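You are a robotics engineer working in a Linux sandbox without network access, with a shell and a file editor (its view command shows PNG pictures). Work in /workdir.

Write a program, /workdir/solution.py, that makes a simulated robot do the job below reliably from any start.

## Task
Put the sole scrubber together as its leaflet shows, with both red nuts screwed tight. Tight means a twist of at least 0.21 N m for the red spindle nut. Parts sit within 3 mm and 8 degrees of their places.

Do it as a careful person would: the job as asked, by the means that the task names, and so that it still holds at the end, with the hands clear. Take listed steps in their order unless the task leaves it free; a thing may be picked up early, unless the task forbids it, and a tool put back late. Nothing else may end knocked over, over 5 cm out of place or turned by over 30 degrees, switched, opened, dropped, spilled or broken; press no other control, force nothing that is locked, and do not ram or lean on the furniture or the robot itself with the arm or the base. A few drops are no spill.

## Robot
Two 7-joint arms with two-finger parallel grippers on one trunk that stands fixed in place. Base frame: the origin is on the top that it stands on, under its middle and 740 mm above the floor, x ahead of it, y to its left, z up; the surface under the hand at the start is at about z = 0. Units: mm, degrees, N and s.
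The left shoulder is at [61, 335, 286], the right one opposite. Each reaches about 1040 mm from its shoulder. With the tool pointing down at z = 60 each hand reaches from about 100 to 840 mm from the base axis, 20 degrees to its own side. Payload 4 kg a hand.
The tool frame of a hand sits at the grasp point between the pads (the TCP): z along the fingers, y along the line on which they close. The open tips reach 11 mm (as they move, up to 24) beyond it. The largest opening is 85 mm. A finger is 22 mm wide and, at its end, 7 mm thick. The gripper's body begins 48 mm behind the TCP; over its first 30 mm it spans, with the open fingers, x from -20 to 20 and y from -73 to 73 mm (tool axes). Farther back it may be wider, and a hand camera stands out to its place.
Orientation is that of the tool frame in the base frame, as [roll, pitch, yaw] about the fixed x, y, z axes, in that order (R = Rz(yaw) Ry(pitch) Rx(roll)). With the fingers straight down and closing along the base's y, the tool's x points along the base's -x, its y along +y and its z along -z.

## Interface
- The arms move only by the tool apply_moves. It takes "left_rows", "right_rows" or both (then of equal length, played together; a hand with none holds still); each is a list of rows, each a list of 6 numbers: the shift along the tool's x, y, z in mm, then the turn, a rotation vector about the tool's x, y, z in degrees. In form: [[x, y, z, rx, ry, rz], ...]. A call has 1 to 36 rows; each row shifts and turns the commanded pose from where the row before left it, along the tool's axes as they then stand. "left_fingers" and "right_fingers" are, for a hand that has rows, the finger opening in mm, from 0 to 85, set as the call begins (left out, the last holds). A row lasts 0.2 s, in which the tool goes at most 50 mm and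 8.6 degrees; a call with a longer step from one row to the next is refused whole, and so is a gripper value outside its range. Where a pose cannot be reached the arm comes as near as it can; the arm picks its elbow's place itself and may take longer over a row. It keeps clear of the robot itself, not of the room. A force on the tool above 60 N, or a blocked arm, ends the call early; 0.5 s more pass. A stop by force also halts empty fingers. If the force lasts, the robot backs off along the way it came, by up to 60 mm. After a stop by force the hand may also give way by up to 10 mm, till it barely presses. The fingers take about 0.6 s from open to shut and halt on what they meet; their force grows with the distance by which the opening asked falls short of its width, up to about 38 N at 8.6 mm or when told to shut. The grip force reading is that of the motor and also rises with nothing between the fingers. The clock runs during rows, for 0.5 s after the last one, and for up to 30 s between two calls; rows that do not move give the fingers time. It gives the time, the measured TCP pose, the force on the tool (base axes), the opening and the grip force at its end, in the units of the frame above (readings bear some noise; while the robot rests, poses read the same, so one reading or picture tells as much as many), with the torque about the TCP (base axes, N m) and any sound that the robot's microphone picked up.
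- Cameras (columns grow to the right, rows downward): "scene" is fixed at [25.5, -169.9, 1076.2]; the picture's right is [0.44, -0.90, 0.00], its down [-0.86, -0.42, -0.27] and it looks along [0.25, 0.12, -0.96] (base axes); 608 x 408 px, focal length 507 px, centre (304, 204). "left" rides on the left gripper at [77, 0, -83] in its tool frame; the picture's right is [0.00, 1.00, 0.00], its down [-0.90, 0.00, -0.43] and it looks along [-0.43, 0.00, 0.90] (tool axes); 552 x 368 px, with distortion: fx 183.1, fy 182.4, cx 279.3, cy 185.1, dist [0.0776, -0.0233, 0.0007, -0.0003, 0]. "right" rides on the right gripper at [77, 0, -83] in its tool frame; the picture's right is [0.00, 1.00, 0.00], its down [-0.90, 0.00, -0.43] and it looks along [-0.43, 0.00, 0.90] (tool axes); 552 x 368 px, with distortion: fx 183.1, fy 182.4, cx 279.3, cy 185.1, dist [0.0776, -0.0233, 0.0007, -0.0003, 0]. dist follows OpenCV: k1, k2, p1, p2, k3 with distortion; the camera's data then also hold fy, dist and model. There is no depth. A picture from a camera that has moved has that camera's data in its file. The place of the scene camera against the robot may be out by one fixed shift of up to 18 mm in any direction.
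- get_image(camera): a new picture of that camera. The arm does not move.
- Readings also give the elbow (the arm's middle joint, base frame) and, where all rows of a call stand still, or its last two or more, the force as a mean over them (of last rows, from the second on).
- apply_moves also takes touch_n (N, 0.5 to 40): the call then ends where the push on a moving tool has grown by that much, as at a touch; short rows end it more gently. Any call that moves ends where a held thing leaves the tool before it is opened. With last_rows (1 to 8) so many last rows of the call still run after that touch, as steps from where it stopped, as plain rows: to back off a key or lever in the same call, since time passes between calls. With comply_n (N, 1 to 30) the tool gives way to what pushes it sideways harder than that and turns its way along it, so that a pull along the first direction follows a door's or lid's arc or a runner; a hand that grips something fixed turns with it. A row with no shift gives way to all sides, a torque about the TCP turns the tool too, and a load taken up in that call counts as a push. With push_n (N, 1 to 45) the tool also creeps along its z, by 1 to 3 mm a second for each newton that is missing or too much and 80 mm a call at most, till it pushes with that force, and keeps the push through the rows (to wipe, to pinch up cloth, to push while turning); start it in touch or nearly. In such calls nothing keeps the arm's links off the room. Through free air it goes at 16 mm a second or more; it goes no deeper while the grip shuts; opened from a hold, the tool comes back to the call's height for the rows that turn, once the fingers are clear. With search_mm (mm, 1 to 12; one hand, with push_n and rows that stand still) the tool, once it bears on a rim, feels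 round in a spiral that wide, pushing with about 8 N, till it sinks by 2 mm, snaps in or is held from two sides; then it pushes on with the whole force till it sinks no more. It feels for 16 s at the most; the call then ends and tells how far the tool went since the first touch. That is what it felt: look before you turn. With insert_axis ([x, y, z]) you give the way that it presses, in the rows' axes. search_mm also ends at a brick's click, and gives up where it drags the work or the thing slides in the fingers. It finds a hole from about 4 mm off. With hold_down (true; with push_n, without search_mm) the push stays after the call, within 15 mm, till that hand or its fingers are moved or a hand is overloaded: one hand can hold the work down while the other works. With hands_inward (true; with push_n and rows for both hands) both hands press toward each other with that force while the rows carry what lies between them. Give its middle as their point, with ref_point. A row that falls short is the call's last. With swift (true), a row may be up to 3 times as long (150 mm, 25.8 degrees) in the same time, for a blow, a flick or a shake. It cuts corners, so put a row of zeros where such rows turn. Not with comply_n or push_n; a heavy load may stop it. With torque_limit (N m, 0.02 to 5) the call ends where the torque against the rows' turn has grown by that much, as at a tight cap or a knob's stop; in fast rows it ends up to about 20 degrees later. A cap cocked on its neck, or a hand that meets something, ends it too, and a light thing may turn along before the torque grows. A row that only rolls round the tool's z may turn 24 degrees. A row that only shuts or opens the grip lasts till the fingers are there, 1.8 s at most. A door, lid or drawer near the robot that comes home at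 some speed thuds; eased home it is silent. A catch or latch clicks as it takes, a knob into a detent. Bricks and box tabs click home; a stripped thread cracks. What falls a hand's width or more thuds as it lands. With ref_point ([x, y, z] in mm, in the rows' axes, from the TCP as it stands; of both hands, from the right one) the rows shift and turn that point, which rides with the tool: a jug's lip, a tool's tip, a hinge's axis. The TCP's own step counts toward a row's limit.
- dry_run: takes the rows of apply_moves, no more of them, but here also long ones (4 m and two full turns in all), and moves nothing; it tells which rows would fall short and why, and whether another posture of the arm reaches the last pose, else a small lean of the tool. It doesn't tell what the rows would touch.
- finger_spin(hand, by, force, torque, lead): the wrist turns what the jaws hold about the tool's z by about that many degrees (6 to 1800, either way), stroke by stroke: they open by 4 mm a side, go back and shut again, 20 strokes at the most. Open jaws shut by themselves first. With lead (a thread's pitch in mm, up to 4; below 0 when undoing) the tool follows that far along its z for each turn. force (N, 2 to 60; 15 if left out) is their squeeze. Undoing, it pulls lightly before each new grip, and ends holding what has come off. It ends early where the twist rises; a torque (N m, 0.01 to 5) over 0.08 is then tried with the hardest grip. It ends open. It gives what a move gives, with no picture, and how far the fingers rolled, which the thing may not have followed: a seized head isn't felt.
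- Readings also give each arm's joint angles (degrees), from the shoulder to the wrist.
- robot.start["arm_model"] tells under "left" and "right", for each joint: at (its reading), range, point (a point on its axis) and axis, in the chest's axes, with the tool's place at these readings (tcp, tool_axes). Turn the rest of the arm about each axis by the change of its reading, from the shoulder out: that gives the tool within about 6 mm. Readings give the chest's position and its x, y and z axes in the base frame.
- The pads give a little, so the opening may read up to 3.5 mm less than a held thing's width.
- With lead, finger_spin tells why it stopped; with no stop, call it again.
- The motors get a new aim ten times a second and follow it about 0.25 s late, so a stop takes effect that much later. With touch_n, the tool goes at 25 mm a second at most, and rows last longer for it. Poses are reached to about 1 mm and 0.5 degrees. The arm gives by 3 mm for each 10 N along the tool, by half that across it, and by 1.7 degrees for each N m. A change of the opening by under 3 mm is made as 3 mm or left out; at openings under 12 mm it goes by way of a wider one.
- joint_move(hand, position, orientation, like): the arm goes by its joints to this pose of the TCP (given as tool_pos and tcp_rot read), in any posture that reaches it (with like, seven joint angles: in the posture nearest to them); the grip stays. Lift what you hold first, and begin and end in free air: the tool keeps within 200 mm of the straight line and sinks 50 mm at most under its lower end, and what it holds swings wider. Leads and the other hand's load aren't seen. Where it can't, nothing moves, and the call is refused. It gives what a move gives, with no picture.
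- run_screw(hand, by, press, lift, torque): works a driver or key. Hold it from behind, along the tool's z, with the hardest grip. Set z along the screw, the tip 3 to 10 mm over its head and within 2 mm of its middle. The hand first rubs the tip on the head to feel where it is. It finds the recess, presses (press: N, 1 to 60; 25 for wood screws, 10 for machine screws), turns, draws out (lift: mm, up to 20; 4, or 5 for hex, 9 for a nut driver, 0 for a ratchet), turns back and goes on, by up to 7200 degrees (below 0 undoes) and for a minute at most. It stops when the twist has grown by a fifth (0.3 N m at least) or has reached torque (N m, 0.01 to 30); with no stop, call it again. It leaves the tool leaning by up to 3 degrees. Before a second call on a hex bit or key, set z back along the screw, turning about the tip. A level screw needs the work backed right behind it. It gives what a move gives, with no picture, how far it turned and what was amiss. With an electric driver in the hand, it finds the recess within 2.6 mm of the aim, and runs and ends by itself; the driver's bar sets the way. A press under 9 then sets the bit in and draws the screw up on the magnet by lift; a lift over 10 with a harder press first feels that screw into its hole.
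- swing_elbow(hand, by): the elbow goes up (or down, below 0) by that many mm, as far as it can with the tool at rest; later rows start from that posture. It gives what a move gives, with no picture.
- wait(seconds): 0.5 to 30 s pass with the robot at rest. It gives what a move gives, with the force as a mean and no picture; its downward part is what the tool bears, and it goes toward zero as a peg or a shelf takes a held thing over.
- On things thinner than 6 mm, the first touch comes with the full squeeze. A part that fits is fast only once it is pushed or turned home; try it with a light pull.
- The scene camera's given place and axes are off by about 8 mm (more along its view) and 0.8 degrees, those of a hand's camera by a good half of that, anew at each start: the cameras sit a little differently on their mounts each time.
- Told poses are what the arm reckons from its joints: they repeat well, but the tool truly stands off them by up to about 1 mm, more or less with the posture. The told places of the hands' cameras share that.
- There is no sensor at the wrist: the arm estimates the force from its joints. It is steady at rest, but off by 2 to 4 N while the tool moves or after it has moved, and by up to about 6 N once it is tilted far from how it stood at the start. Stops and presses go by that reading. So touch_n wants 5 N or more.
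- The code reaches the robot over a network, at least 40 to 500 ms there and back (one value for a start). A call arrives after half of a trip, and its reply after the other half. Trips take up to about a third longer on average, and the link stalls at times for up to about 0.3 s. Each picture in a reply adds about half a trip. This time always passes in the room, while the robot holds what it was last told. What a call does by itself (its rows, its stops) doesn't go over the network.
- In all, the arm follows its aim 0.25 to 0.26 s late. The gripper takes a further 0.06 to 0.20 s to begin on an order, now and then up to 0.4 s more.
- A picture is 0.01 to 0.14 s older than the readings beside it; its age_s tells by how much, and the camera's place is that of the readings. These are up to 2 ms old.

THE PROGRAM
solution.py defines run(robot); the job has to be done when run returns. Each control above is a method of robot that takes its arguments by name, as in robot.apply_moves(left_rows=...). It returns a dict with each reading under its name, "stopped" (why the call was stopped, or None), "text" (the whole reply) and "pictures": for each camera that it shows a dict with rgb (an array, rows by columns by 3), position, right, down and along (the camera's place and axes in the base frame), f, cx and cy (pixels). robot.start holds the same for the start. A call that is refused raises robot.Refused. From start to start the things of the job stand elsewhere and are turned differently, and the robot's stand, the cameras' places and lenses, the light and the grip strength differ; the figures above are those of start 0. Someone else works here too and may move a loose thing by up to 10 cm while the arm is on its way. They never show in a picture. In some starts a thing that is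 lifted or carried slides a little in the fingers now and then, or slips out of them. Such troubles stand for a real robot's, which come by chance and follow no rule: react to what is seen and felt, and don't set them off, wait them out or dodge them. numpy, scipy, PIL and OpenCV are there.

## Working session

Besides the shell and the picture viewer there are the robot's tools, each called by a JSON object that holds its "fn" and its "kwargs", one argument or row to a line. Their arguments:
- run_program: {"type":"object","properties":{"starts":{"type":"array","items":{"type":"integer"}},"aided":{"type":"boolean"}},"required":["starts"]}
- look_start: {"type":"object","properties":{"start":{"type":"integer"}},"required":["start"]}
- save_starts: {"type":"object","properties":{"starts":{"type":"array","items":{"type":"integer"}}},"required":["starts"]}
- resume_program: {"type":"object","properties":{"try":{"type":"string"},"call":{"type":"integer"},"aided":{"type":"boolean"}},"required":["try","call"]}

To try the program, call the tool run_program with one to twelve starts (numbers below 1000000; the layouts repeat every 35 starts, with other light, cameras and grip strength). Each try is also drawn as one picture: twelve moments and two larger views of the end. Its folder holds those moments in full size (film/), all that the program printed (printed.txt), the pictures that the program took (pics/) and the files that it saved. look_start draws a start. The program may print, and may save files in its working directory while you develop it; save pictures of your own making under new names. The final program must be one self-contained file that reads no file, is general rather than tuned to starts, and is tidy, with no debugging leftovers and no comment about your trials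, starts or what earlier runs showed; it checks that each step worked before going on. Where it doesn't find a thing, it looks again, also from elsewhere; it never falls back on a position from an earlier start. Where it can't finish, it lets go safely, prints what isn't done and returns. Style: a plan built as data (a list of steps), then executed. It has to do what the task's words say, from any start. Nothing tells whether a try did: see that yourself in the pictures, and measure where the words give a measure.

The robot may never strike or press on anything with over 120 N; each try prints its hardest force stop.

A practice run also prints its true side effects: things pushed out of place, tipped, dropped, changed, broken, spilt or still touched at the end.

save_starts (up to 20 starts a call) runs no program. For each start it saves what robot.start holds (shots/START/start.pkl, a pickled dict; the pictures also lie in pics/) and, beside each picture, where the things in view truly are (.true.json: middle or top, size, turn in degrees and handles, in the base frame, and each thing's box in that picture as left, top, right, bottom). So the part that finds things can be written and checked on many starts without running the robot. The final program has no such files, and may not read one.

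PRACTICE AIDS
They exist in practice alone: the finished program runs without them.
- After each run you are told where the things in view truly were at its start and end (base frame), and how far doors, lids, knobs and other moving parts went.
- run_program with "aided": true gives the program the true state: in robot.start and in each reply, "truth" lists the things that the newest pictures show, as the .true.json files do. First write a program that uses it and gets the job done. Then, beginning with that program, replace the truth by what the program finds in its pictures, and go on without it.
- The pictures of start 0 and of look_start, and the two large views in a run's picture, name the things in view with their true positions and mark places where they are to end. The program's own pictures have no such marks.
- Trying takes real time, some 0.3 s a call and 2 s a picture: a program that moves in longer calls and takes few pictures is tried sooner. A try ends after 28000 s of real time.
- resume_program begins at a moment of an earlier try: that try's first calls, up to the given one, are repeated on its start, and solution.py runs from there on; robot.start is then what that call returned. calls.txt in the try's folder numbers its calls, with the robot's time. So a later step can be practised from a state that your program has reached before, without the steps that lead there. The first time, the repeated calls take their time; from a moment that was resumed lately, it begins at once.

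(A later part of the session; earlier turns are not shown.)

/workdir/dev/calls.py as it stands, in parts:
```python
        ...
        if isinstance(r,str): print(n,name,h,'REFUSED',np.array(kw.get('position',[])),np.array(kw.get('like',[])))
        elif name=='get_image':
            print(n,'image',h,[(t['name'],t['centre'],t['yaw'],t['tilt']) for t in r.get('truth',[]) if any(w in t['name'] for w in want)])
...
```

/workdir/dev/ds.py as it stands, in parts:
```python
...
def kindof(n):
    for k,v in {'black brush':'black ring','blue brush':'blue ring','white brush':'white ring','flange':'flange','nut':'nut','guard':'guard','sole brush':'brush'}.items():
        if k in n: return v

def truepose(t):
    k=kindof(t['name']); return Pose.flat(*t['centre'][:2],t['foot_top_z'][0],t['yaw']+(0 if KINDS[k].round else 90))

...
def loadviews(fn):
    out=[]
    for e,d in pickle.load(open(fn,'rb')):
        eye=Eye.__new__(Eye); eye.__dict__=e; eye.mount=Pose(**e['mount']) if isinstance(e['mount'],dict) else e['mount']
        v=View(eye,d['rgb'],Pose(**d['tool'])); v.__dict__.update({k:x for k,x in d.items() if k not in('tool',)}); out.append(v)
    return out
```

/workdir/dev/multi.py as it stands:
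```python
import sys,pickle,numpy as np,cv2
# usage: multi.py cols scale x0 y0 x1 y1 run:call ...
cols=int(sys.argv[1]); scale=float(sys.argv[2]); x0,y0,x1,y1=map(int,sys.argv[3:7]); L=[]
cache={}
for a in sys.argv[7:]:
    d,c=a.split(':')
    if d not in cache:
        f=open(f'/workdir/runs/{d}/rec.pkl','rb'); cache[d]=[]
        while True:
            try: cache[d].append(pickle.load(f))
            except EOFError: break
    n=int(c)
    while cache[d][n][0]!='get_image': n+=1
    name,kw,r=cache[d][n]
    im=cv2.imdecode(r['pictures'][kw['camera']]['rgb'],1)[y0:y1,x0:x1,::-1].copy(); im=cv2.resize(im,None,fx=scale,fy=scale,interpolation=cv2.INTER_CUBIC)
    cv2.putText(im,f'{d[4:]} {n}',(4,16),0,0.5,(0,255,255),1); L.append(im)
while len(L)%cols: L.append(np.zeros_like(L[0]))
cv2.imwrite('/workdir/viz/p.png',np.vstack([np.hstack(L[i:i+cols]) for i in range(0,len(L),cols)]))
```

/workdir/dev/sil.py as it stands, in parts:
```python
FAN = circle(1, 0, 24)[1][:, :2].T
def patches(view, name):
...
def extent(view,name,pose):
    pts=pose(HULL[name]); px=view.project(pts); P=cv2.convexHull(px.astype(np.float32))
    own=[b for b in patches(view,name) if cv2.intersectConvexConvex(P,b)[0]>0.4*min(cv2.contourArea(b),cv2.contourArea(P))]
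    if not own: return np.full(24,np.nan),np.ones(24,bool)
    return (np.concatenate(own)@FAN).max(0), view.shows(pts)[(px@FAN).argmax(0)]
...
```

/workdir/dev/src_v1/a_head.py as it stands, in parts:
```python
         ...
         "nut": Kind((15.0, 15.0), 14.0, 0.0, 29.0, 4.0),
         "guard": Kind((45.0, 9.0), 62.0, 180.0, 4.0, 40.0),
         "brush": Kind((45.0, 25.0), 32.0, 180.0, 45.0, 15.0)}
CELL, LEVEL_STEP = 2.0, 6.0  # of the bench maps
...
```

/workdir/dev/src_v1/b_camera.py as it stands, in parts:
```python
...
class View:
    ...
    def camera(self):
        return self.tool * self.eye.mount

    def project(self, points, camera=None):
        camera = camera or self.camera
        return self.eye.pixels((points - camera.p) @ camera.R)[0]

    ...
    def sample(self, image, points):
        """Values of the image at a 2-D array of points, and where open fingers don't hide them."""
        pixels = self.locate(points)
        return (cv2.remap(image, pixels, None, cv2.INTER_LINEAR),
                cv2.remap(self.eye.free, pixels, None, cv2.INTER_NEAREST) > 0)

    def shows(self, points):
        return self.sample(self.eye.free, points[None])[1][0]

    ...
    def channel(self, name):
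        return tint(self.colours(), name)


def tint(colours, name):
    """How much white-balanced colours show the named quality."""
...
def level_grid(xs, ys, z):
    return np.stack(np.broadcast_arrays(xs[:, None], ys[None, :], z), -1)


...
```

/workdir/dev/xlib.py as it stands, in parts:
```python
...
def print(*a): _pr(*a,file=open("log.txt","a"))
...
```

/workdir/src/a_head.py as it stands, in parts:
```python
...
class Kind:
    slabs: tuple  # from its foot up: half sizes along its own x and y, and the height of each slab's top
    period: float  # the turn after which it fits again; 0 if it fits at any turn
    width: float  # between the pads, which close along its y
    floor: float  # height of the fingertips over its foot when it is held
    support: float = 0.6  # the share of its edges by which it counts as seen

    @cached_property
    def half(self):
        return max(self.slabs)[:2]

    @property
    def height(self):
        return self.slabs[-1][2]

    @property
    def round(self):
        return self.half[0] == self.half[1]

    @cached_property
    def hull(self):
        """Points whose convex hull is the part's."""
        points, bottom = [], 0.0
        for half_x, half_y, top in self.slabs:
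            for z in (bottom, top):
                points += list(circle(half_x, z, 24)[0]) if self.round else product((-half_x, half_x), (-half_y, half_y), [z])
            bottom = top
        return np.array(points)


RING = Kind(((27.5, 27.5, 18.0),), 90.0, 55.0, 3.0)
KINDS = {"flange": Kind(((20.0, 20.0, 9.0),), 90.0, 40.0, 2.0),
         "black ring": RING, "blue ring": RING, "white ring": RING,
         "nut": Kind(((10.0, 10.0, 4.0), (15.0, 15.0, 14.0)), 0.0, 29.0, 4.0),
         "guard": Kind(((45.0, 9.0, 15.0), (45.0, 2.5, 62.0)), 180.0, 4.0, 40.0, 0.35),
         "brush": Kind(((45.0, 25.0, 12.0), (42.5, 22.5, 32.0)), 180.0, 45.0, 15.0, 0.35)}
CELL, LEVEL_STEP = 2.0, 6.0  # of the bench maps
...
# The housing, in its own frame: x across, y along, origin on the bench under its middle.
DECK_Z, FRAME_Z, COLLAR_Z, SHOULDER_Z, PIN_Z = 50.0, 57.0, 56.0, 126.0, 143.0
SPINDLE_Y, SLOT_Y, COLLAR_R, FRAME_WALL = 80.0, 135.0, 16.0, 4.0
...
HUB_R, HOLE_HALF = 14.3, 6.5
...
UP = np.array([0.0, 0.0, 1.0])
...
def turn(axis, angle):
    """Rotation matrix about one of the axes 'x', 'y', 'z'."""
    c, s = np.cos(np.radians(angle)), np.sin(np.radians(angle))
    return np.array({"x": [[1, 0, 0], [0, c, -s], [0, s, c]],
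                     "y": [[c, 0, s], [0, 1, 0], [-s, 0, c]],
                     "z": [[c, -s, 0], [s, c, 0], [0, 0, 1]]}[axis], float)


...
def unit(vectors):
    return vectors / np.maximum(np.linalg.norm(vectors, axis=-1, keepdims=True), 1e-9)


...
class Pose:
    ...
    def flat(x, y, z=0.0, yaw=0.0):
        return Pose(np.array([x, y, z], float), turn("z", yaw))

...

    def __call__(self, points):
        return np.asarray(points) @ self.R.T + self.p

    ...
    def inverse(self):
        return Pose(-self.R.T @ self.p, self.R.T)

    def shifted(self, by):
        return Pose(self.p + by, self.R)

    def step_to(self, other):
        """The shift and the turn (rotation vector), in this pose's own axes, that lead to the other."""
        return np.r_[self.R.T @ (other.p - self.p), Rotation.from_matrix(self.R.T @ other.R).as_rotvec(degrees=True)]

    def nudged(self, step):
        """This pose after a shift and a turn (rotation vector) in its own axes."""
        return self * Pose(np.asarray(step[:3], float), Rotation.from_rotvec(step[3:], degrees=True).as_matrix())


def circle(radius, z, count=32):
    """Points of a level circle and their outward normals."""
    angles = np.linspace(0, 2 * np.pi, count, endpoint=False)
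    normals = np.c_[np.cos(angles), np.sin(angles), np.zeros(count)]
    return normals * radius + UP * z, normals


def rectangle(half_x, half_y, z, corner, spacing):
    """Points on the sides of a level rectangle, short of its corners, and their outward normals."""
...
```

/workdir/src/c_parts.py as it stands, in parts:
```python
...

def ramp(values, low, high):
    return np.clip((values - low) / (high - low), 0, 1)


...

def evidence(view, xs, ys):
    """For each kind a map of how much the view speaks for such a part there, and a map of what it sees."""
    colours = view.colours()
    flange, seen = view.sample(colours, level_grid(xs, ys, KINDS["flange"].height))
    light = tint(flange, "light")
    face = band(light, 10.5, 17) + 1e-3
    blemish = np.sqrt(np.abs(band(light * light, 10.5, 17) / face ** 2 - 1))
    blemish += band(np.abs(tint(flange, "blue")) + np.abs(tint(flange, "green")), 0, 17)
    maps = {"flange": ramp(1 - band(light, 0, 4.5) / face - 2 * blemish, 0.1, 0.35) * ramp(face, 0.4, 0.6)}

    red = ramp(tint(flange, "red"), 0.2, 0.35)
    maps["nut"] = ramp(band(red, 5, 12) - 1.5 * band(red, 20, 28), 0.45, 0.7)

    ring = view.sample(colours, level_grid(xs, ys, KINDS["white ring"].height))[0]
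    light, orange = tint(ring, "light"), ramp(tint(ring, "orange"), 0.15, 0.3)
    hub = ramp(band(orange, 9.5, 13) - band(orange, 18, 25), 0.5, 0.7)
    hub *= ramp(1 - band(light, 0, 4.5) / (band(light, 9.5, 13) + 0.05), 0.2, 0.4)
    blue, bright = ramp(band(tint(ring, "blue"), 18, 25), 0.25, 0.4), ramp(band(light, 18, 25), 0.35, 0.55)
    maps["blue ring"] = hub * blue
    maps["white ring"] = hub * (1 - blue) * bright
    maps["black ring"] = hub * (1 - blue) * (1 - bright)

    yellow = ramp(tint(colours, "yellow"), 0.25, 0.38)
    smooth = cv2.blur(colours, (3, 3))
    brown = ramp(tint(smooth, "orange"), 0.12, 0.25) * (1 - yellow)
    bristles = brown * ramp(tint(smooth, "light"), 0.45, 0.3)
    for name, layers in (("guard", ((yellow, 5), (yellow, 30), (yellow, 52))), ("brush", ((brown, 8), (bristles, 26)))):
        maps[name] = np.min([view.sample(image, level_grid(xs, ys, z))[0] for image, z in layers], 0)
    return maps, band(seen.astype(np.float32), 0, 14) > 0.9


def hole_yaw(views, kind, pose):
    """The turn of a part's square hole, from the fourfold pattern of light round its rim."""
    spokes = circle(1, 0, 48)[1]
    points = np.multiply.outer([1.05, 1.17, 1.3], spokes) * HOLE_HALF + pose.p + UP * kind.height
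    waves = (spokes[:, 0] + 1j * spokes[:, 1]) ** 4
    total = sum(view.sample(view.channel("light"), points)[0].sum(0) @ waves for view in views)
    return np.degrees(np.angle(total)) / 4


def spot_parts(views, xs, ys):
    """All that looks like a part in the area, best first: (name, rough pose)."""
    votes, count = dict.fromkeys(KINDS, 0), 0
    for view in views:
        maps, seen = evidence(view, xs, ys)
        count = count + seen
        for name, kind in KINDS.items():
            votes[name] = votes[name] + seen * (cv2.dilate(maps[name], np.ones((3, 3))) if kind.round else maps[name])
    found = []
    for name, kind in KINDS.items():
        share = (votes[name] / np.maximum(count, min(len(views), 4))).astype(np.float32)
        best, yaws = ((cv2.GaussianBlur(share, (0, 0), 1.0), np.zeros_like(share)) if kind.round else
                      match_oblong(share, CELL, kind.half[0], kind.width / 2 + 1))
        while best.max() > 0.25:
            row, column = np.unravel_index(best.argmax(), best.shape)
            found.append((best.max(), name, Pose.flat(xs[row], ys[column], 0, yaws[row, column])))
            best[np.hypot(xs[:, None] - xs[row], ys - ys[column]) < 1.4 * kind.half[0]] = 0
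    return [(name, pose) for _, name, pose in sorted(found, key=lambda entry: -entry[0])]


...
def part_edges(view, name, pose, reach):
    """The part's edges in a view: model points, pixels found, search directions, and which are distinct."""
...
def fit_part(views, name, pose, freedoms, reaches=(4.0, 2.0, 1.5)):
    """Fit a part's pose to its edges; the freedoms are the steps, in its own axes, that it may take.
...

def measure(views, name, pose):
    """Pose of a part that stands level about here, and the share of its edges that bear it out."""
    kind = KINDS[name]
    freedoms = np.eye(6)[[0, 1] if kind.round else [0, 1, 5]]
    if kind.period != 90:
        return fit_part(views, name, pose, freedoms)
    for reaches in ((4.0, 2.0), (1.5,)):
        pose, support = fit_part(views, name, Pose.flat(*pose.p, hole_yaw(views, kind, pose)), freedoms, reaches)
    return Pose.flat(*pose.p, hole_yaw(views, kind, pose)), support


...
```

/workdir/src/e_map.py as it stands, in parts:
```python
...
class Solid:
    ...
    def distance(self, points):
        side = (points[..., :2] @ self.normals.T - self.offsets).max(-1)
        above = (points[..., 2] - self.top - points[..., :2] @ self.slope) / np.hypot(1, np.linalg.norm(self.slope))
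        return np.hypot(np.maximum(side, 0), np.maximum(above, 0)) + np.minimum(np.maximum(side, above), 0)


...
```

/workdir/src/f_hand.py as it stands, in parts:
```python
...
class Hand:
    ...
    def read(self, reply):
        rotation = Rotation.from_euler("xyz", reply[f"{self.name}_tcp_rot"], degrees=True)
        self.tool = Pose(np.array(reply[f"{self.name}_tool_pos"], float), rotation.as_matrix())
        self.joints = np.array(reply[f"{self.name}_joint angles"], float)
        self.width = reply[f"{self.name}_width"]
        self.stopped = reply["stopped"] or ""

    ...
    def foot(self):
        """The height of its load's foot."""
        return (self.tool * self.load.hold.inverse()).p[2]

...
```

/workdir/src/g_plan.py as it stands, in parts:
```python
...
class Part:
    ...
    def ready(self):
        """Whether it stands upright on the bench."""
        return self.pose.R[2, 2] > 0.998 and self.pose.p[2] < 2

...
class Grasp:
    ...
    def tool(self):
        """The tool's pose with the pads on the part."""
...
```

```bash
cd /workdir; cat > dev/t_s2.py <<'EOF'
exec(open('dev/ds.py').read()); exec(open('dev/sil.py').read())
V=loadviews('dev/gb.pkl')
for k in ('guard','brush','nut'):
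    D=[]
    for v in V:
        if v.grip>10: continue
        for t in v.truth:
            if kindof(t['name'])!=k or t['foot_top_z'][0]>1 or t['tilt']>1: continue
            T=truepose(t); T.p[2]=0
            d=np.linalg.norm(v.camera.p-T.p)
            if d>380 or not v.shows(T(KINDS[k].hull)).all(): continue
            e,u=extent(v,k,T)
            if np.isnan(e[0]): continue
            D.append((v,T,e,d))
    def hull(p):
        if k=='nut': return np.concatenate([circle(r,z,24)[0] for r,z in ((p[0],p[2]),(p[1],p[3]),(p[1],p[4]))])
        return np.array([(sx*x,sy*y,z) for x,y,z in ((p[0],p[1],p[2]),(p[0],p[1],p[3]),(p[4],p[5],p[6])) for sx in(-1,1) for sy in (-1,1)])
    def res(p,free=True):
        H=hull(p); out=[]
        for v,T,e,d in D:
            pts=T(H); px=v.project(pts)@FAN; i=px.argmax(0); dep=((pts-v.camera.p)@v.camera.R[:,2])[i]
            r=e-px.max(0)-p[-2]*183/dep-p[-1]; r=r-FAN.T@(FAN@r)/12
            out.append(r)
        return np.concatenate(out)
    p0={'guard':[45,9,0,15,45,2.5,62,0,0],'brush':[45,25,0,12,42.5,22.5,32,0,0],'nut':[10,15,0,4,14,0,0]}[k]
    r=res(np.array(p0,float)); print(k,len(D),'before',np.median(np.abs(r)),np.mean(np.abs(r)<1))
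    for fix in (0,1):
        f=least_squares(lambda p:np.r_[res(p),1e3*fix*p[-2:],0.05*(p-p0)],np.array(p0,float),loss='cauchy',f_scale=0.5); r=res(f.x); print('  ',f.x,np.median(np.abs(r)),np.mean(np.abs(r)<1))
EOF
python dev/t_s2.py
```

```text
guard 113 before 1.8366001945345105 0.11541297935103245
   [42.81  7.62  0.82 20.97 43.54  0.77 61.    2.04 -1.36] 0.3669584103295696 0.8591445427728613
   [43.15  8.27  3.73 21.94 43.78 -1.39 63.06  0.   -0.53] 0.3939267809999325 0.8462389380530974
brush 63 before 1.8214951775217527 0.21164021164021163
   [42.29 21.83  2.13 15.79 37.61 18.85 26.7   4.45 -1.13] 0.39746873336040134 0.8558201058201058
   [42.95 23.47  9.77 23.33 39.58 20.27 33.82  0.    0.  ] 0.45485676818566423 0.8333333333333334
nut 110 before 0.24797323798768492 0.9916666666666667
   [10.   14.96 -0.    1.33  8.89  0.84 -0.22] 0.1573990774489139 0.9977272727272727
   [10.   15.34  0.    2.48 10.11  0.    0.  ] 0.16048447663943477 0.9981060606060606
```

```bash
cd /workdir; for s in 1 2 4 7 8 10 11 13 14 17 18 19; do echo -n "$s: "; awk '/^==/{n=$5} /^pick/{l=$(NF-2)} /in: calls/{printf "%s%s/%s ", substr(n,1,2), ($3==3?"":"("$3")"), l}' runs/020_start$s/log.txt; echo; done; grep -h "in tool" runs/020_start*/log.txt | awk '{for(i=1;i<=NF;i++) if($i=="w") w=$(i+1); if(w>20 && (w<43||w>47)) print}' | sed 's/.* w //; s/truth.*//; s/in tool//; s/[][]//g' | awk '{k=int($1/10); n[k]++; y[k]+=$3; yy[k]+=$3*$3; if($2>-3&&$2<3){m[k]++; x[k]+=$2; xx[k]+=$2*$2}} END{for(k in n) print k,n[k],"y",y[k]/n[k],sqrt(yy[k]/n[k]),"x",x[k]/m[k],sqrt(xx[k]/m[k])}'; sed -n '/mount nut 1/,$p' runs/020_start8/log.txt | cut -c1-140 | head -12; python dev/multi.py 4 1.8 170 100 390 330 020_start8:438 020_start8:441 020_start8:443 020_start17:279 020_start17:303 020_start10:166 020_start4:360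 020_start4:372
```

```text
1: fl/0 fl/0 br/0 bl/0 bl/-30 bl/0 bl/0 wh/0 wh/0 fl/0 fl/0 
2: fl/0 fl/0 br/0 bl/0 bl/0 bl(21)/0 bl/0 wh/0 wh/0 
4: fl/0 fl/0 br(4)/10 bl/0 bl/0 bl/0 bl/40 wh/0 wh/0 fl/0 fl/-10 gu/0 gu/-10 nu/0 nu/-10 
7: fl/0 fl/0 br/0 bl/0 bl/-10 bl/0 bl/-10 wh/0 wh/0 fl/0 fl/-20 gu/0 
8: fl/0 fl/0 br/0 bl/0 bl/0 bl/20 bl/-20 wh/0 wh/0 fl/10 fl/-20 gu/0 gu/0 nu/0 
10: fl/0 fl/0 br(4)/0 bl/-10 
11: fl/0 fl/0 br/0 bl/0 bl/0 bl/0 bl/0 wh/0 wh/0 fl/0 fl/0 gu/0 gu/0 nu(9)/0 nu/40 
13: fl(6)/0 fl/0 br/0 bl/0 bl/0 bl/0 bl/0 wh/0 wh/40 fl/0 
14: fl/0 fl/0 br(9)/0 bl/0 bl/0 bl/0 bl/0 wh/0 wh/0 fl/0 fl/10 gu(34)/0 gu/0 nu/0 nu/0 
17: fl/0 fl/0 br(9)/0 bl/0 bl/0 bl/0 bl/10 wh/0 wh/40 
18: fl/0 fl/0 br/0 bl/0 bl(21)/0 bl/0 bl/-10 wh/0 wh/10 fl/0 fl/0 
19: fl/0 fl/0 br/-10 bl/0 bl/0 bl/0 bl/0 wh/0 wh/0 
2 3 y 0.36 0.361755 x 0.493333 0.581951
3 38 y 0.212105 0.269951 x -0.04 0.655668
4 12 y 0.229167 0.260208 x -0.522222 0.712414
5 69 y 0.224058 0.27412 x -0.103214 0.45215
== #433 t=1239.3 mount nut 1
pick right [  81. -409.    0.] yaw 130 lean -40 gap 12.9
  slant [ 25.   0. 150.]
!! #444 t=1261.1 SETBACK in take: the fingers did not close well on the nut
== #447 t=1269.8 mount nut 1
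pick right [  79. -410.    0.] yaw 130 lean -40 gap 12.8
  slant [ 25.   0. 150.]
!! #457 t=1285.8 SETBACK in take: the fingers did not close well on the nut
== #460 t=1294.6 mount nut 1
pick right [  79. -410.    0.] yaw 130 lean -40 gap 12.7
  slant [ 25.   0. 150.]
!! #470 t=1310.8 SETBACK in take: the fingers did not close well on the nut
```

View /workdir/viz/p.png

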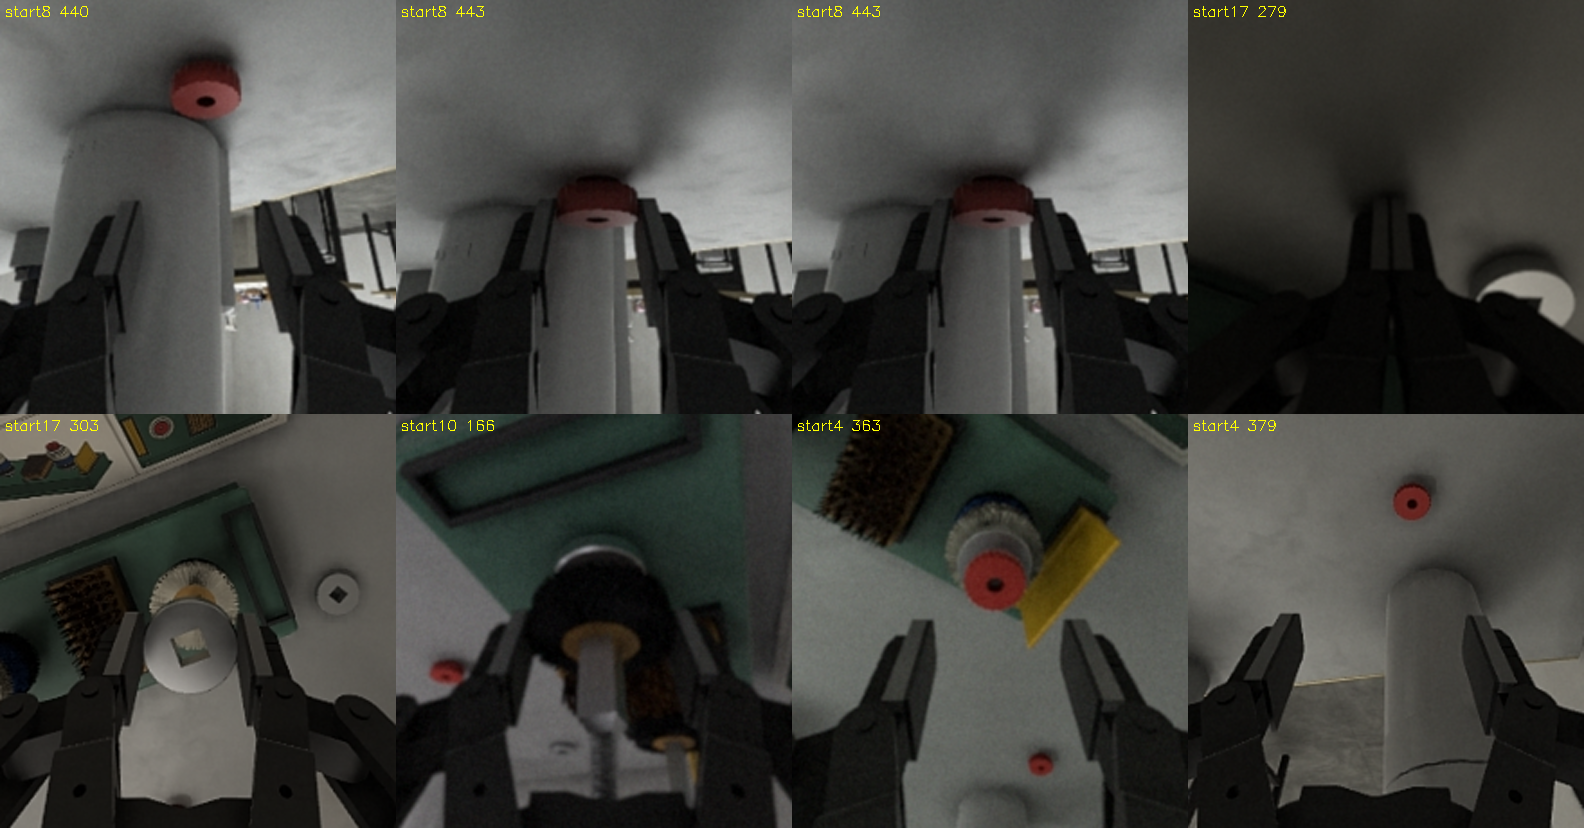

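```bash
cd /workdir; grep -B9 "in: calls 21" runs/020_start2/log.txt runs/020_start18/log.txt | cut -c19-150; python dev/calls.py 020_start10 162 166 black| cut -c1-330;  grep -B4 "in: calls 9 foot 13" runs/020_start11/log.txt | cut -c1-150; grep -B4 "in: calls 6" runs/020_start13/log.txt | cut -c1-150; tail -22 runs/020_start14/log.txt | cut -c1-150
```

```text
g.txt-pick right [326. 241.   0.] yaw 240 lean 0 gap 18.4
g.txt-  held #233 [325.93 242.6 ] -3.8 w 54.8 in tool [ 1.31 -0.05 24.1 ] truth ([326.0, 242.0, 9.0], -3.0, 0)
g.txt-  gauge #239 dz -0.2 sup 0.90 [377.85 -51.   180.44] truth ([378.0, -52.0, 189.0], 8.0, 0)
g.txt-  gauge #242 dz -0.3 sup 0.92 [378.   -49.52 122.25] truth ([378.0, -50.0, 131.0], 8.0, 0)
g.txt-  gauge #245 dz -0.1 sup 0.92 [378.17 -49.18 122.19] truth ([378.0, -50.0, 131.0], 8.0, 1)
g.txt-  gauge #248 dz -0.2 sup 0.92 [378.23 -49.46 122.11] truth ([378.0, -50.0, 131.0], 8.0, 1)
g.txt-  gauge #251 dz -0.1 sup 0.94 [378.34 -49.25 121.9 ] truth ([378.0, -50.0, 131.0], 8.0, 0)
g.txt-  gauge #254 dz -0.1 sup 0.92 [378.44 -49.42 121.99] truth ([378.0, -50.0, 131.0], 8.0, 1)
g.txt-  gauge #257 dz -0.2 sup 0.94 [378.   -49.62 122.74] truth ([378.0, -50.0, 132.0], 12.0, 0)
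g.txt:  in: calls 21 foot 83.5 seat [377.79 -50.5   83.  ] 0

og.txt-pick right [ 414. -322.    0.] yaw 180 lean 0 gap 34.6
og.txt-  held #209 [ 413.9  -321.43] -44.3 w 54.7 in tool [-0.2  -0.03 24.  ] truth ([415.0, -321.0, 9.0], 46.0, 0)
og.txt-  gauge #215 dz -0.0 sup 0.96 [378.63   9.59 180.85] truth ([379.0, 10.0, 190.0], 98.0, 0)
og.txt-  gauge #218 dz 0.0 sup 1.00 [377.93   9.09 121.43] truth ([378.0, 10.0, 131.0], 98.0, 0)
og.txt-  gauge #221 dz -0.0 sup 0.98 [378.     8.97 121.78] truth ([378.0, 10.0, 131.0], 98.0, 0)
og.txt-  gauge #224 dz -0.0 sup 0.94 [378.03   8.89 121.29] truth ([378.0, 10.0, 131.0], 98.0, 0)
og.txt-  gauge #227 dz -0.0 sup 0.98 [378.3    9.47 121.79] truth ([378.0, 10.0, 131.0], 98.0, 0)
og.txt-  gauge #230 dz -0.0 sup 1.00 [378.13   8.89 121.49] truth ([378.0, 10.0, 131.0], 98.0, 0)
og.txt-  gauge #233 dz -0.0 sup 0.96 [378.21   9.05 122.07] truth ([378.0, 10.0, 132.0], 102.0, 0)
og.txt:  in: calls 21 foot 75.8 seat [378.74   8.92  65.  ] 0
  held #358 [ 290.38 -117.35] 0.0 w 30.0 in tool [ 0.17  0.64 28.3 ] truth ([290.0, -118.0, 7.0], 64.0, 0)
  gauge #364 dz 0.1 sup 0.80 [428.96 -98.91 179.91] truth ([429.0, -100.0, 187.0], 64.0, 0)
  gauge #367 dz -0.0 sup 0.64 [428.46 -99.51 141.98] truth ([429.0, -100.0, 149.0], 64.0, 0)
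  gauge #370 dz 0.4 sup 0.66 [430.06 -99.21 143.82] truth ([430.0, -100.0, 151.0], 64.0, 0)
  in: calls 9 foot 135.2 seat [428.59 -99.31 128.  ] 0
pick left [ 218. -123.    0.] yaw 110 lean 0 gap 43.7
  held #70 [ 218.17 -123.69] -12.8 w 39.2 in tool [-0.07 -0.05 25.  ] truth ([218.0, -123.0, 5.0], 167.0, 0)
  gauge #76 dz -0.1 sup 1.00 [428.31 -50.52 180.34] truth ([428.0, -50.0, 185.0], 180.0, 0)
  gauge #79 dz -0.0 sup 1.00 [427.05 -51.4  148.37] truth ([427.0, -51.0, 153.0], 180.0, 0)
  in: calls 6 foot 75.4 seat [427.42 -51.19  56.  ] 0
  spin False [427.6 -99.9 160.6] 957.6
  spin False [427.9 -99.8 158. ] 1030.0
  spin False [427.9 -99.9 156.1] 1091.3
#417 t=1122.9 finger_spin STOP the twist at the wrist rose to the torque asked for []
  spin True [ 427.8 -100.   155.9] 1122.9
#418 t=1163.2 finger_spin STOP the twist at the wrist rose to the torque asked for []
  spin True [ 427.3 -100.4  156. ] 1163.2
== #420 t=1166.1 mount nut 1
pick right [262.  32.   0.] yaw 240 lean 0 gap 43.0
  route 2
  held #434 [263.76  32.29] 0.0 w 29.6 in tool [ 0.36  0.39 28.2 ] truth ([263.0, 32.0, 7.0], -40.0, 0)
  gauge #440 dz -0.2 sup 0.84 [428.69  60.87 179.6 ] truth ([428.0, 60.0, 187.0], -40.0, 0)
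  in: calls 3 foot 135.5 seat [428.25  60.22 128.  ] 0
== #445 t=1215.1 tighten nut 1
  spin False [428.5  59.7 159.6] 1286.4
  spin False [428.8  60.2 157.8] 1346.5
#453 t=1400.8 finger_spin STOP it turns too hard, or the strokes slip, at about 0.37 N m []
  spin False [428.3  60.2 156. ] 1400.8
#454 t=1460.0 finger_spin STOP the twist at the wrist rose to the torque asked for []
  spin True [427.8  60.5 156.3] 1460.0
#455 t=1483.9 finger_spin STOP the twist at the wrist rose to the torque asked for []
  spin True [428.1  60.  155.5] 1483.9Traceback (most recent call last):
  File "/workdir/dev/calls.py", line 15, in <module>
    print(n,f"t={r['clock']}",name[:5],h[0],len(rows) if rows else '',ex or '','p',np.array(r[h+'_tool_pos']),'r',np.array(r[h+'_tcp_rot']).round(),'w',r[h+'_width'],'g',r[h+'_grasp_force'],'F',np.array(r[h+'_force']),
                 ~^^^^^^^^^
KeyError: 'clock'
```

```bash
cd /workdir; grep -h "in: calls" runs/020_start*/log.txt | sed 's/[][]/ /g' | awk '{z=$9+0; a[z]=a[z]" "$5} END{for(z in a) print z":"a[z]}' | sort -n; sed -i "s/^        elif name=='get_image':/        elif name=='dry_run': print(n,'dry_run',r['text'][:150])\n        elif name=='get_image':/" dev/calls.py; python dev/calls.py 020_start10 160 166 black| cut -c1-330; python dev/calls.py 020_start8 472 482 | cut -c1-260;
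```

```text
50: 47.6 51.6 48.1 48.0 46.2 48.1 51.3 51.0 50.4 47.9 48.0 50.7 51.0 45.9 47.4 46.7 48.0 50.6 48.1 50.4 47.8
56: 73.7 73.8 73.7 73.2 73.4 73.4 75.4 73.6 73.4 73.5 73.8 73.9 73.4 74.0 74.0 74.3 73.2 74.2 73.5 73.6 73.3 73.6 73.7 73.5
65: 73.0 73.6 76.0 73.9 74.6 74.1 73.9 73.8 74.3 73.6 73.8 73.9 75.8 73.7 73.9 74.5 74.2 73.9 73.8 74.1 76.0 74.1 74.1
83: 83.1 82.7 83.0 83.1 82.6 83.0 82.9 82.9 82.7 83.1 83.3 83.1 82.9 82.1 83.5 83.1 82.6 81.4 83.0 82.7 85.3 83.0
101: 100.8 101.3 101.1 100.9 101.8 98.3 100.9 101.1 101.0 99.3 100.8 100.7 101.3 101.2 101.0 100.9 101.0 101.1 101.3 101.0 101.0 101.1
119: 118.7 119.1 119.0 118.8 119.0 119.3 118.7 118.9 119.1 119.1 118.9 119.0 118.6 118.8 119.2
128: 135.2 131.7 135.3 135.5 135.3 135.7 135.3
160 t=343.5 apply r 4 {'touch_n': 20} p [185.  287.9 176.3] r [-180.   20.   10.] w 54.8 g 39.2 F [ 0.1 -0.2 -1.6]   [('black brush ring', [184.0, 288.0, 160.0], -149.0, 0), ('black brush ring', [428.0, -100.0, 74.0], -180.0, 0)]
161 t=348.3 joint r   p [428.   61.1 206.1] r [-180.   20.   70.] w 54.8 g 38.5 F [-0.5 -0.3 -1.3] q [50. 51. -1. 49.  7. 99. 20.]  [('black brush ring', [428.0, 60.0, 190.0], -89.0, 0), ('black brush ring', [428.0, -100.0, 74.0], -180.0, 0)]
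162 dry_run every row is in reach
163 image right [('black brush ring', [428.0, 60.0, 190.0], -89.0, 0), ('black brush ring', [428.0, -100.0, 74.0], -180.0, 0)]
164 t=350.2 apply r 1 {'touch_n': 12} p [427.7  60.6 178.2] r [-180.   20.   70.] w 54.8 g 39.2 F [-0.3 -0.1  0. ]   [('black brush ring', [428.0, 60.0, 162.0], -89.0, 0), ('black brush ring', [428.0, -100.0, 74.0], -180.0, 0)]
165 t=358.0 apply r 36 {'touch_n': 6} p [427.6  60.5 103.4] r [-180.   20.   70.] w 54.8 g 38.3 F [0.8 1.6 2.2]   [('black brush ring', [428.0, 59.0, 87.0], -89.0, 0), ('black brush ring', [428.0, -100.0, 74.0], -180.0, 0)]
166 image right [('black brush ring', [428.0, 59.0, 87.0], -89.0, 0), ('black brush ring', [428.0, -100.0, 74.0], -180.0, 0)]
472 t=1315.8 apply r 3 {'touch_n': 20} p [ 109.1 -416.7  104.4] r [-180.   40.  -50.] w 45.2 g 0.2 F [ 0.3  0.  -3.1]   
473 t=1319.6 apply r 3 {'touch_n': 20} p [ 109.5 -416.9  179.6] r [180.  40. -50.] w 45.2 g 0.0 F [ 1.  -0.6 -2. ]   
474 t=1321.6 joint r   p [ 136.1 -415.8  179.6] r [180.  40. -40.] w 45.2 g 0.0 F [-0.3 -1.1 -1.9] q [-44.  20.  -1. 127.   2.  73.   2.]  
475 dry_run right hand would fall short: row 2, 3 (row 2: the arm would meet the robot's body; short by 8.0 mm and 0.0 degrees; another posture of the arm reaches
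476 t=1323.6 joint r   p [ 122.  -449.6  179.1] r [-180.   40.  -30.] w 45.2 g 0.2 F [ 1.9  0.5 -0.6] q [-44.  21.  -1. 126.   9.  73.   8.]  
477 dry_run right hand would fall short: row 2, 3 (row 2: the arm would meet the robot's body; short by 8.0 mm and 0.0 degrees; another posture of the arm reaches
478 t=1325.8 joint r   p [ 110.3 -416.4  179.1] r [180.  40. -50.] w 45.2 g 0.0 F [ 1.1 -3.  -0.5] q [-55.  18.  -1. 130.   3.  71.   1.]  
479 dry_run every row is in reach
480 image right []
481 t=1330.7 apply r 3 {'touch_n': 12, 'right_fingers': 45.0} p [ 109.8 -415.9  104.2] r [180.  40. -50.] w 45.2 g 0.0 F [ 1.2 -1.3  0.5]   
482 t=1332.9 apply r 2 {'touch_n': 12, 'right_fingers': 45.0} p [  84.9 -416.3   80. ] r [180.  40. -50.] w 45.2 g 0.0 F [ 2.2 -1.8  0.9]   
```

```bash
cd /workdir; python - <<'EOF'
def sub(f,a,b):
    s=open(f).read(); assert a in s,(f,a); open(f,'w').write(s.replace(a,b,1))
def cut(f,a,b,new):
    s=open(f).read(); i=s.index(a); j=s.index(b,i) if b else len(s); open(f,'w').write(s[:i]+new+s[j:])
A='src/a_head.py'; C='src/c_parts.py'
sub(A,'''    support: float = 0.6  # the share of its edges by which it counts as seen
''','')
sub(A,'180.0, 4.0, 40.0, 0.35)','180.0, 4.0, 40.0)')
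sub(A,'180.0, 45.0, 15.0, 0.35)','180.0, 45.0, 15.0)')
sub(A,'''    @cached_property
    def hull(self):''','''    @property
    def middle(self):
        return np.array([0, 0, self.height / 2])

    @cached_property
    def hull(self):''')
sub(A,'DECK_Z, FRAME_Z, COLLAR_Z, SHOULDER_Z, PIN_Z = 50.0, 57.0, 56.0, 126.0, 143.0','DECK_Z, FRAME_Z, COLLAR_Z, SHOULDER_Z, PIN_Z = 50.0, 57.0, 56.0, 122.0, 143.0')
sub(A,'''    def __call__(self, points):''','''    @property
    def upright(self):
        """Whether a part in this pose stands level on its foot."""
        return bool(self.R[2, 2] > 0.9999)

    def __call__(self, points):''')
sub(C,'''def evidence(view, xs, ys):
    """For each kind a map of how much the view speaks for such a part there, and a map of what it sees."""
    colours = view.colours()
    flange, seen = view.sample(colours, level_grid(xs, ys, KINDS["flange"].height))''','''def evidence(view, xs, ys, base):
    """For each kind a map of how much the view speaks for such a part standing there, and a map of what it sees."""
    colours = view.colours()
    flange, seen = view.sample(colours, level_grid(xs, ys, base + KINDS["flange"].height))''')
sub(C,'level_grid(xs, ys, KINDS["white ring"].height))[0]','level_grid(xs, ys, base + RING.height))[0]')
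sub(C,'level_grid(xs, ys, z))[0] for image, z in layers]','level_grid(xs, ys, base + z))[0] for image, z in layers]')
cut(C,'def hole_yaw(','def spot_parts(','')
sub(C,'''def spot_parts(views, xs, ys):
    """All that looks like a part in the area, best first: (name, rough pose)."""''','''def spot_parts(views, xs, ys, base=0.0):
    """All that looks like a part standing at this height in the area, best first: (name, rough pose)."""''')
sub(C,'evidence(view, xs, ys)\n','evidence(view, xs, ys, base)\n')
sub(C,'Pose.flat(xs[row], ys[column], 0, yaws[row, column])))','Pose.flat(xs[row], ys[column], base, yaws[row, column])))')
cut(C,'def measure(views','',
'''def fit_by_hole(views, name, pose, freedoms):
    """Like fit_part for a part with a square hole, whose turn comes from the fourfold pattern of light round it."""
    spokes = circle(1, 0, 48)[1]
    rim = np.multiply.outer([1.05, 1.17, 1.3], spokes) * HOLE_HALF + UP * KINDS[name].height

    def squared(pose):
        light = sum(view.sample(view.channel("light"), pose(rim))[0].sum(0) for view in views)
        return pose * Pose.flat(0, 0, 0, np.angle(light @ (spokes[:, 0] + 1j * spokes[:, 1]) ** 4, deg=True) / 4)

    for reaches in ((4.0, 2.0), (1.5,)):
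        pose = squared(pose)
        pose, support = fit_part(views, name, pose, bench_steps(pose)[freedoms], reaches)
    return squared(pose), support


def bench_steps(pose):
    """Shifts along and turns about the bench's x, y and z, as steps in the pose's own axes."""
    return np.kron(np.eye(2), pose.R)


class Silhouettes:
    """The patches of a part's colour in some views, to which its shape can be fitted however it lies."""
    FAN = circle(1, 0, 24)[1][:, :2].T

    def __init__(self, views, name):
        self.views, self.name, self.kind = views, name, KINDS[name]
        self.masks, self.patches = [self.colouring(view.colours()) for view in views], []
        for mask in self.masks:
            fine = (cv2.resize(mask, None, fx=3, fy=3) > 0).astype(np.uint8)
            contours = cv2.findContours(fine, cv2.RETR_EXTERNAL, cv2.CHAIN_APPROX_SIMPLE)[0]
            self.patches.append([(cv2.convexHull(contour).astype(np.float32) - 1) / 3
                                 for contour in contours if cv2.contourArea(contour) > 100])

    def colouring(self, colours):
        """Positive where the picture has the part's colour; of a ring, only the hub counts."""
        if self.name == "brush":
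            smooth = cv2.GaussianBlur(colours, (0, 0), 0.8)
            return np.minimum(tint(smooth, "orange") - 0.13, 0.38 - cv2.dilate(tint(smooth, "yellow"), np.ones((3, 3))))
        quality, least = {"guard": ("yellow", 0.28), "nut": ("red", 0.2)}.get(self.name, ("orange", 0.2))
        return tint(colours, quality) - least

    def shape(self, view, pose):
        """Points that span the part's colour as this view sees it."""
        if self.kind is RING:
            return pose(circle(HUB_R, RING.height * (pose.inverse()(view.camera.p)[2] > RING.height / 2), 24)[0])
        rounding = 0.0 if self.kind.round else 1.5
        return pose(self.kind.hull - rounding * np.sign(self.kind.hull - self.kind.middle))

    def compare(self, view, patches, pose):
        """How far the patches at this pose reach in each direction, which of these the view shows, and their overlap."""
        points = self.shape(view, pose)
        pixels = view.project(points)
        expected, area = cv2.convexHull(pixels.astype(np.float32)), cv2.contourArea
        shown = view.shows(points)[(pixels @ self.FAN).argmax(0)]
        own = [patch for patch in patches if cv2.intersectConvexConvex(expected, patch)[0] > 0.4 * min(area(patch), area(expected))]
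        if not own:
            return np.zeros(len(shown)), shown & False, 0.0
        found = cv2.convexHull(np.concatenate(own))
        common = cv2.intersectConvexConvex(expected, found)[0]
        return (found[:, 0] @ self.FAN).max(0), shown, common / (area(expected) + area(found) - common)

    def fit(self, pose, freedoms):
        """The pose that fits best near this one, and how well it overlaps the patches."""
        for loss in ("soft_l1", "cauchy"):
            sights = [self.compare(view, patches, pose) for view, patches in zip(self.views, self.patches)]
            steps = bench_steps(pose)[freedoms]

            def misfit(amounts):
                moved = pose.nudged(amounts @ steps)
                return np.concatenate([(reach - (view.project(self.shape(view, moved)) @ self.FAN).max(0))[shown]
                                       for view, (reach, shown, _) in zip(self.views, sights)] + [0.01 * amounts])

            pose = pose.nudged(least_squares(misfit, np.zeros(len(steps)), loss=loss, f_scale=0.7, max_nfev=20).x @ steps)
        return pose, np.median([self.compare(view, patches, pose)[2] for view, patches in zip(self.views, self.patches)])

    def wood_match(self, pose):
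        """How much lighter a brush in this pose looks where its wood is than where its bristles are."""
        face = rectangle(25, 10, 0, 0, 10)[0]
        pieces = [rectangle(45, 25, 6, 8, 10), rectangle(42, 22, 24, 8, 10), (face, 0 * face - UP), (face + UP * 30, 0 * face + UP)]
        points, normals = map(np.concatenate, zip(*pieces))
        total = 0
        for view in self.views:
            facing = np.maximum((unit(pose.inverse()(view.camera.p) - points) * normals).sum(1) - 0.3, 0)
            total += (view.sample(view.channel("light"), pose(points)[None])[0][0] - 0.3) @ (facing * np.sign(12 - points[:, 2]))
        return total

    def spot(self, xs, ys, solids):
        """Places off the solids at which the views agree on the part's colour, best first."""
        grid = np.array([level_grid(xs, ys, z) for z in np.arange(5, 130, 10)])
        votes = count = 0
        for view, mask in zip(self.views, self.masks):
            colour, seen = view.sample(mask, np.concatenate(grid))
            votes, count = votes + (seen & (colour > 0)), count + seen
        share = (votes / np.maximum(count, 3)).reshape(grid.shape[:3]) ** 2
        for solid in solids:
            share[share > 0] *= solid.distance(grid[share > 0]) > 3
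        share, places = ndimage.gaussian_filter(share, (0.5, 2, 2)), []
        while share.max() > 0.05 and len(places) < 4:
            places.append(grid[np.unravel_index(share.argmax(), share.shape)])
            share[np.linalg.norm(grid - places[-1], axis=-1) < 50] = 0
        return places

    def fit_anyhow(self, place):
        """The best fit for a part with its middle near this place, from starts on each of its sides."""
        sides = [np.eye(3), turn("x", 180), turn("x", 90)] + [turn("y", 90)] * (not self.kind.round)
        starts = [turn("z", yaw) @ side for side, yaw in product(sides, range(0, 360, 60))]
        pose, overlap = max((self.fit(Pose(place - R @ self.kind.middle, R), ANY_WAY) for R in starts), key=lambda fit: fit[1])
        if self.name == "brush":
            pose = max(pose, pose * Pose(2 * self.kind.middle, turn("x", 180)), key=self.wood_match)
        return pose, overlap


def measure(views, name, pose):
    """Pose of a part that lies about so, and how well the views bear it out (0 to 1)."""
    kind = KINDS[name]
    if kind.period == 90 and pose.R[2, 2] > 0.8:
        return fit_by_hole(views, name, pose, SHIFT)
    freedoms = SHIFT if kind.round and pose.upright else SHIFT_AND_TURN
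    pose, overlap = Silhouettes(views, name).fit(pose, freedoms)
    if pose.upright:
        pose = fit_part(views, name, pose, bench_steps(pose)[freedoms], (2.0, 1.5))[0]
    return pose, overlap


def showing(views, place):
    """The four nearest views that show a place."""
    rim = place + circle(12, 0, 6)[0]
    return sorted((view for view in views if view.shows(rim).all()), key=lambda view: np.linalg.norm(view.camera.p - place))[:4]


def sight(views, name, pose):
    """Measure a part near this pose in the nearest views that show it; None if they don't bear it out."""
    kind = KINDS[name]
    views = showing(views, pose(kind.middle))
    for chosen in [views] * (len(views) > 1) + [[view] for view in views]:
        found, support = measure(chosen, name, pose)
        if support > SEEN and np.linalg.norm(found.p - pose.p) < 0.8 * kind.half[0]:
            return found
    return None


def settled(kind, pose):
    """A fitted pose with a round part's y level and a reversible part's top up, on the bench if it is near it."""
    middle, axis = pose(kind.middle), pose.R[:, 2] * (-1 if kind.period == 90 and pose.R[2, 2] < 0 else 1)
    if kind.round:
        level = unit(np.cross(UP, axis + 1e-6))
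        axes = np.c_[np.cross(level, axis), level, axis]
        pose = Pose(middle - axes @ kind.middle, axes)
    lowest = pose(kind.hull)[:, 2].min()
    return pose.shifted(UP * -lowest) if lowest < 4 else pose


def spot_lost(views, name, xs, ys, solids):
    """The pose of a part of this name that lies in the area in any way, off the known solids; or None."""
    kind = KINDS[name]

    def fits():
        for base in (0.0, 12.0, 24.0, DECK_Z + 4) if kind.period == 90 else ():
            for found, rough in spot_parts(views, xs, ys, base):
                if found == name and showing(views, rough.p)[1:]:
                    yield fit_by_hole(showing(views, rough.p), name, rough, ANY_WAY)
        for place in Silhouettes(views, name).spot(xs[::2], ys[::2], solids) if name != "flange" else ():
            if showing(views, place)[1:]:
                yield Silhouettes(showing(views, place), name).fit_anyhow(place)

    for pose, support in fits():
        if support > SEEN and min(solid.distance(pose(kind.middle)) for solid in solids) > -3:
            pose = settled(kind, pose)
            standing = pose.R[2, 2] > 0.98 and pose(kind.middle)[2] < kind.height / 2 + 4
            return standing and sight(views, name, Pose.flat(*pose.p[:2], 0, pose.yaw)) or pose
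    return None


''')
sub(C,'''def ramp(''','''SHIFT, SHIFT_AND_TURN, ANY_WAY = [0, 1], [0, 1, 5], [0, 1, 2, 3, 4, 5]  # what a fit may change, of bench_steps
SEEN = 0.62  # how well the views have to bear out a part


def ramp(''')
sub('src/g_plan.py','return self.pose.R[2, 2] > 0.998 and self.pose.p[2] < 2','return self.pose.upright and self.pose.p[2] < 2')
EOF
cat > dev/t_s3.py <<'EOF'
exec(open('dev/ds.py').read())
V=loadviews('dev/gb.pkl'); rng=np.random.default_rng(0); R={}
for v in V:
    if v.n<60 or v.grip>10: continue
    for t in v.truth:
        k=kindof(t['name'])
        if k not in('guard','brush') or np.hypot(*(v.tool.p-t['centre'])[:2])>60 or t['foot_top_z'][0]>1: continue
        T=truepose(t); T.p[2]=0
        if (T.inverse()(v.camera.p))[0]<0: T=T*Pose.flat(0,0,0,180)
        h=v.tool.p[2]-(64 if k=='guard' else 37); tag='close' if h<80 else 'gate'
        P,ov=measure([v],k,T.nudged([rng.uniform(-12,12),rng.uniform(-3,3),0,0,0,rng.uniform(-5,5)]))
        R.setdefault((k,tag),[]).append([*T.step_to(P)[[0,1,5]],ov])
        if abs(T.step_to(P)[0])>1.4 or ov<0.8: print(v.run,v.n,k,tag,np.array(R[k,tag][-1]))
for k in sorted(R): a=np.array(R[k]); print(k,len(a),'  med',np.median(a,0),'  sd ',a.std(0))
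EOF
python dev/t_s3.py
```

```text
020_start10 105 brush gate [ 1.58 -0.85  0.3   0.91]
020_start18 152 brush gate [1.49 1.43 0.58 0.92]
020_start2 161 brush gate [ 2.54 -0.01  0.55  0.91]
020_start4 113 brush close [4.85 0.87 0.29 0.91]
('brush', 'close') 13   med [ 0.24 -0.24  0.07  0.9 ]   sd  [1.34 0.61 0.4  0.02]
('brush', 'gate') 15   med [0.2  0.18 0.35 0.91]   sd  [0.92 0.91 0.8  0.02]
('guard', 'close') 13   med [-0.43 -0.35 -0.39  0.86]   sd  [0.31 0.49 0.37 0.03]
('guard', 'gate') 13   med [-0.26 -0.06 -0.6   0.87]   sd  [0.66 0.71 0.44 0.02]
```

```bash
cd /workdir; cat > dev/t_s4.py <<'EOF'
exec(open('dev/ds.py').read())
V=loadviews('dev/gb.pkl'); L=[]; E=[]
for v in V:
    if v.n<60 or v.grip>10: continue
    for t in v.truth:
        k=kindof(t['name'])
        if k!='brush' or np.hypot(*(v.tool.p-t['centre'])[:2])>60 or t['foot_top_z'][0]>1: continue
        T=truepose(t); T.p[2]=0
        if (T.inverse()(v.camera.p))[0]<0: T=T*Pose.flat(0,0,0,180)
        P0,ov=Silhouettes([v],k).fit(T.nudged([5,1,0,0,0,2]),SHIFT_AND_TURN); P,_=measure([v],k,T.nudged([5,1,0,0,0,2])); E.append([v.tool.p[2],T.step_to(P0)[0],T.step_to(P)[0]])
        if (v.run,v.n) in (('020_start4',113),('020_start2',161),('020_start10',105),('020_start11',112)):
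            c=v.project(T.p[None]+UP*15)[0].astype(int); im=cv2.resize(v.rgb[...,::-1],None,fx=4,fy=4,interpolation=2); im=cv2.convertScaleAbs(im,alpha=1.6)
            pts,found,ac,d=part_edges(v,k,P,1.5)
            for q in v.project(T(pts)): cv2.circle(im,tuple((q*4+1.5).round().astype(int).tolist()),1,(0,255,0),-1)
            for q in found[d]: cv2.circle(im,tuple((q*4+1.5).round().astype(int).tolist()),1,(0,0,255),-1)
            L.append(im[c[1]*4-260:c[1]*4+260,c[0]*4-170:c[0]*4+170])
cv2.imwrite('viz/p.png',np.hstack(L)); print(np.array(sorted(E)).T)
EOF
python dev/t_s4.py
```

```text
[[ 86.1   86.3   86.4   86.4   86.5   86.6   86.8   86.8   87.    87.1   87.2   87.9   88.7  186.3  186.5  186.5  186.5  186.6  186.7  186.8  186.9  186.9  187.1  187.1  187.1  188.3  188.4  188.6 ]
 [  3.4    1.42   1.33   1.62   0.91   0.97  -0.83   1.54   1.97   1.31   2.77   1.58   3.87   1.98   0.96   2.11   2.47   2.43   0.47   3.18   0.97   1.84   1.44   2.19   3.11   0.15   2.19   2.  ]
 [  1.1   -0.3    1.22   0.62   0.13  -0.15  -0.86   0.24   0.89   0.07   1.26   0.22   4.85   0.15  -1.24   0.2    1.58  -0.79   0.03   0.89  -0.24   2.54   0.42   0.05   0.37   1.49   0.8    0.18]]
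```

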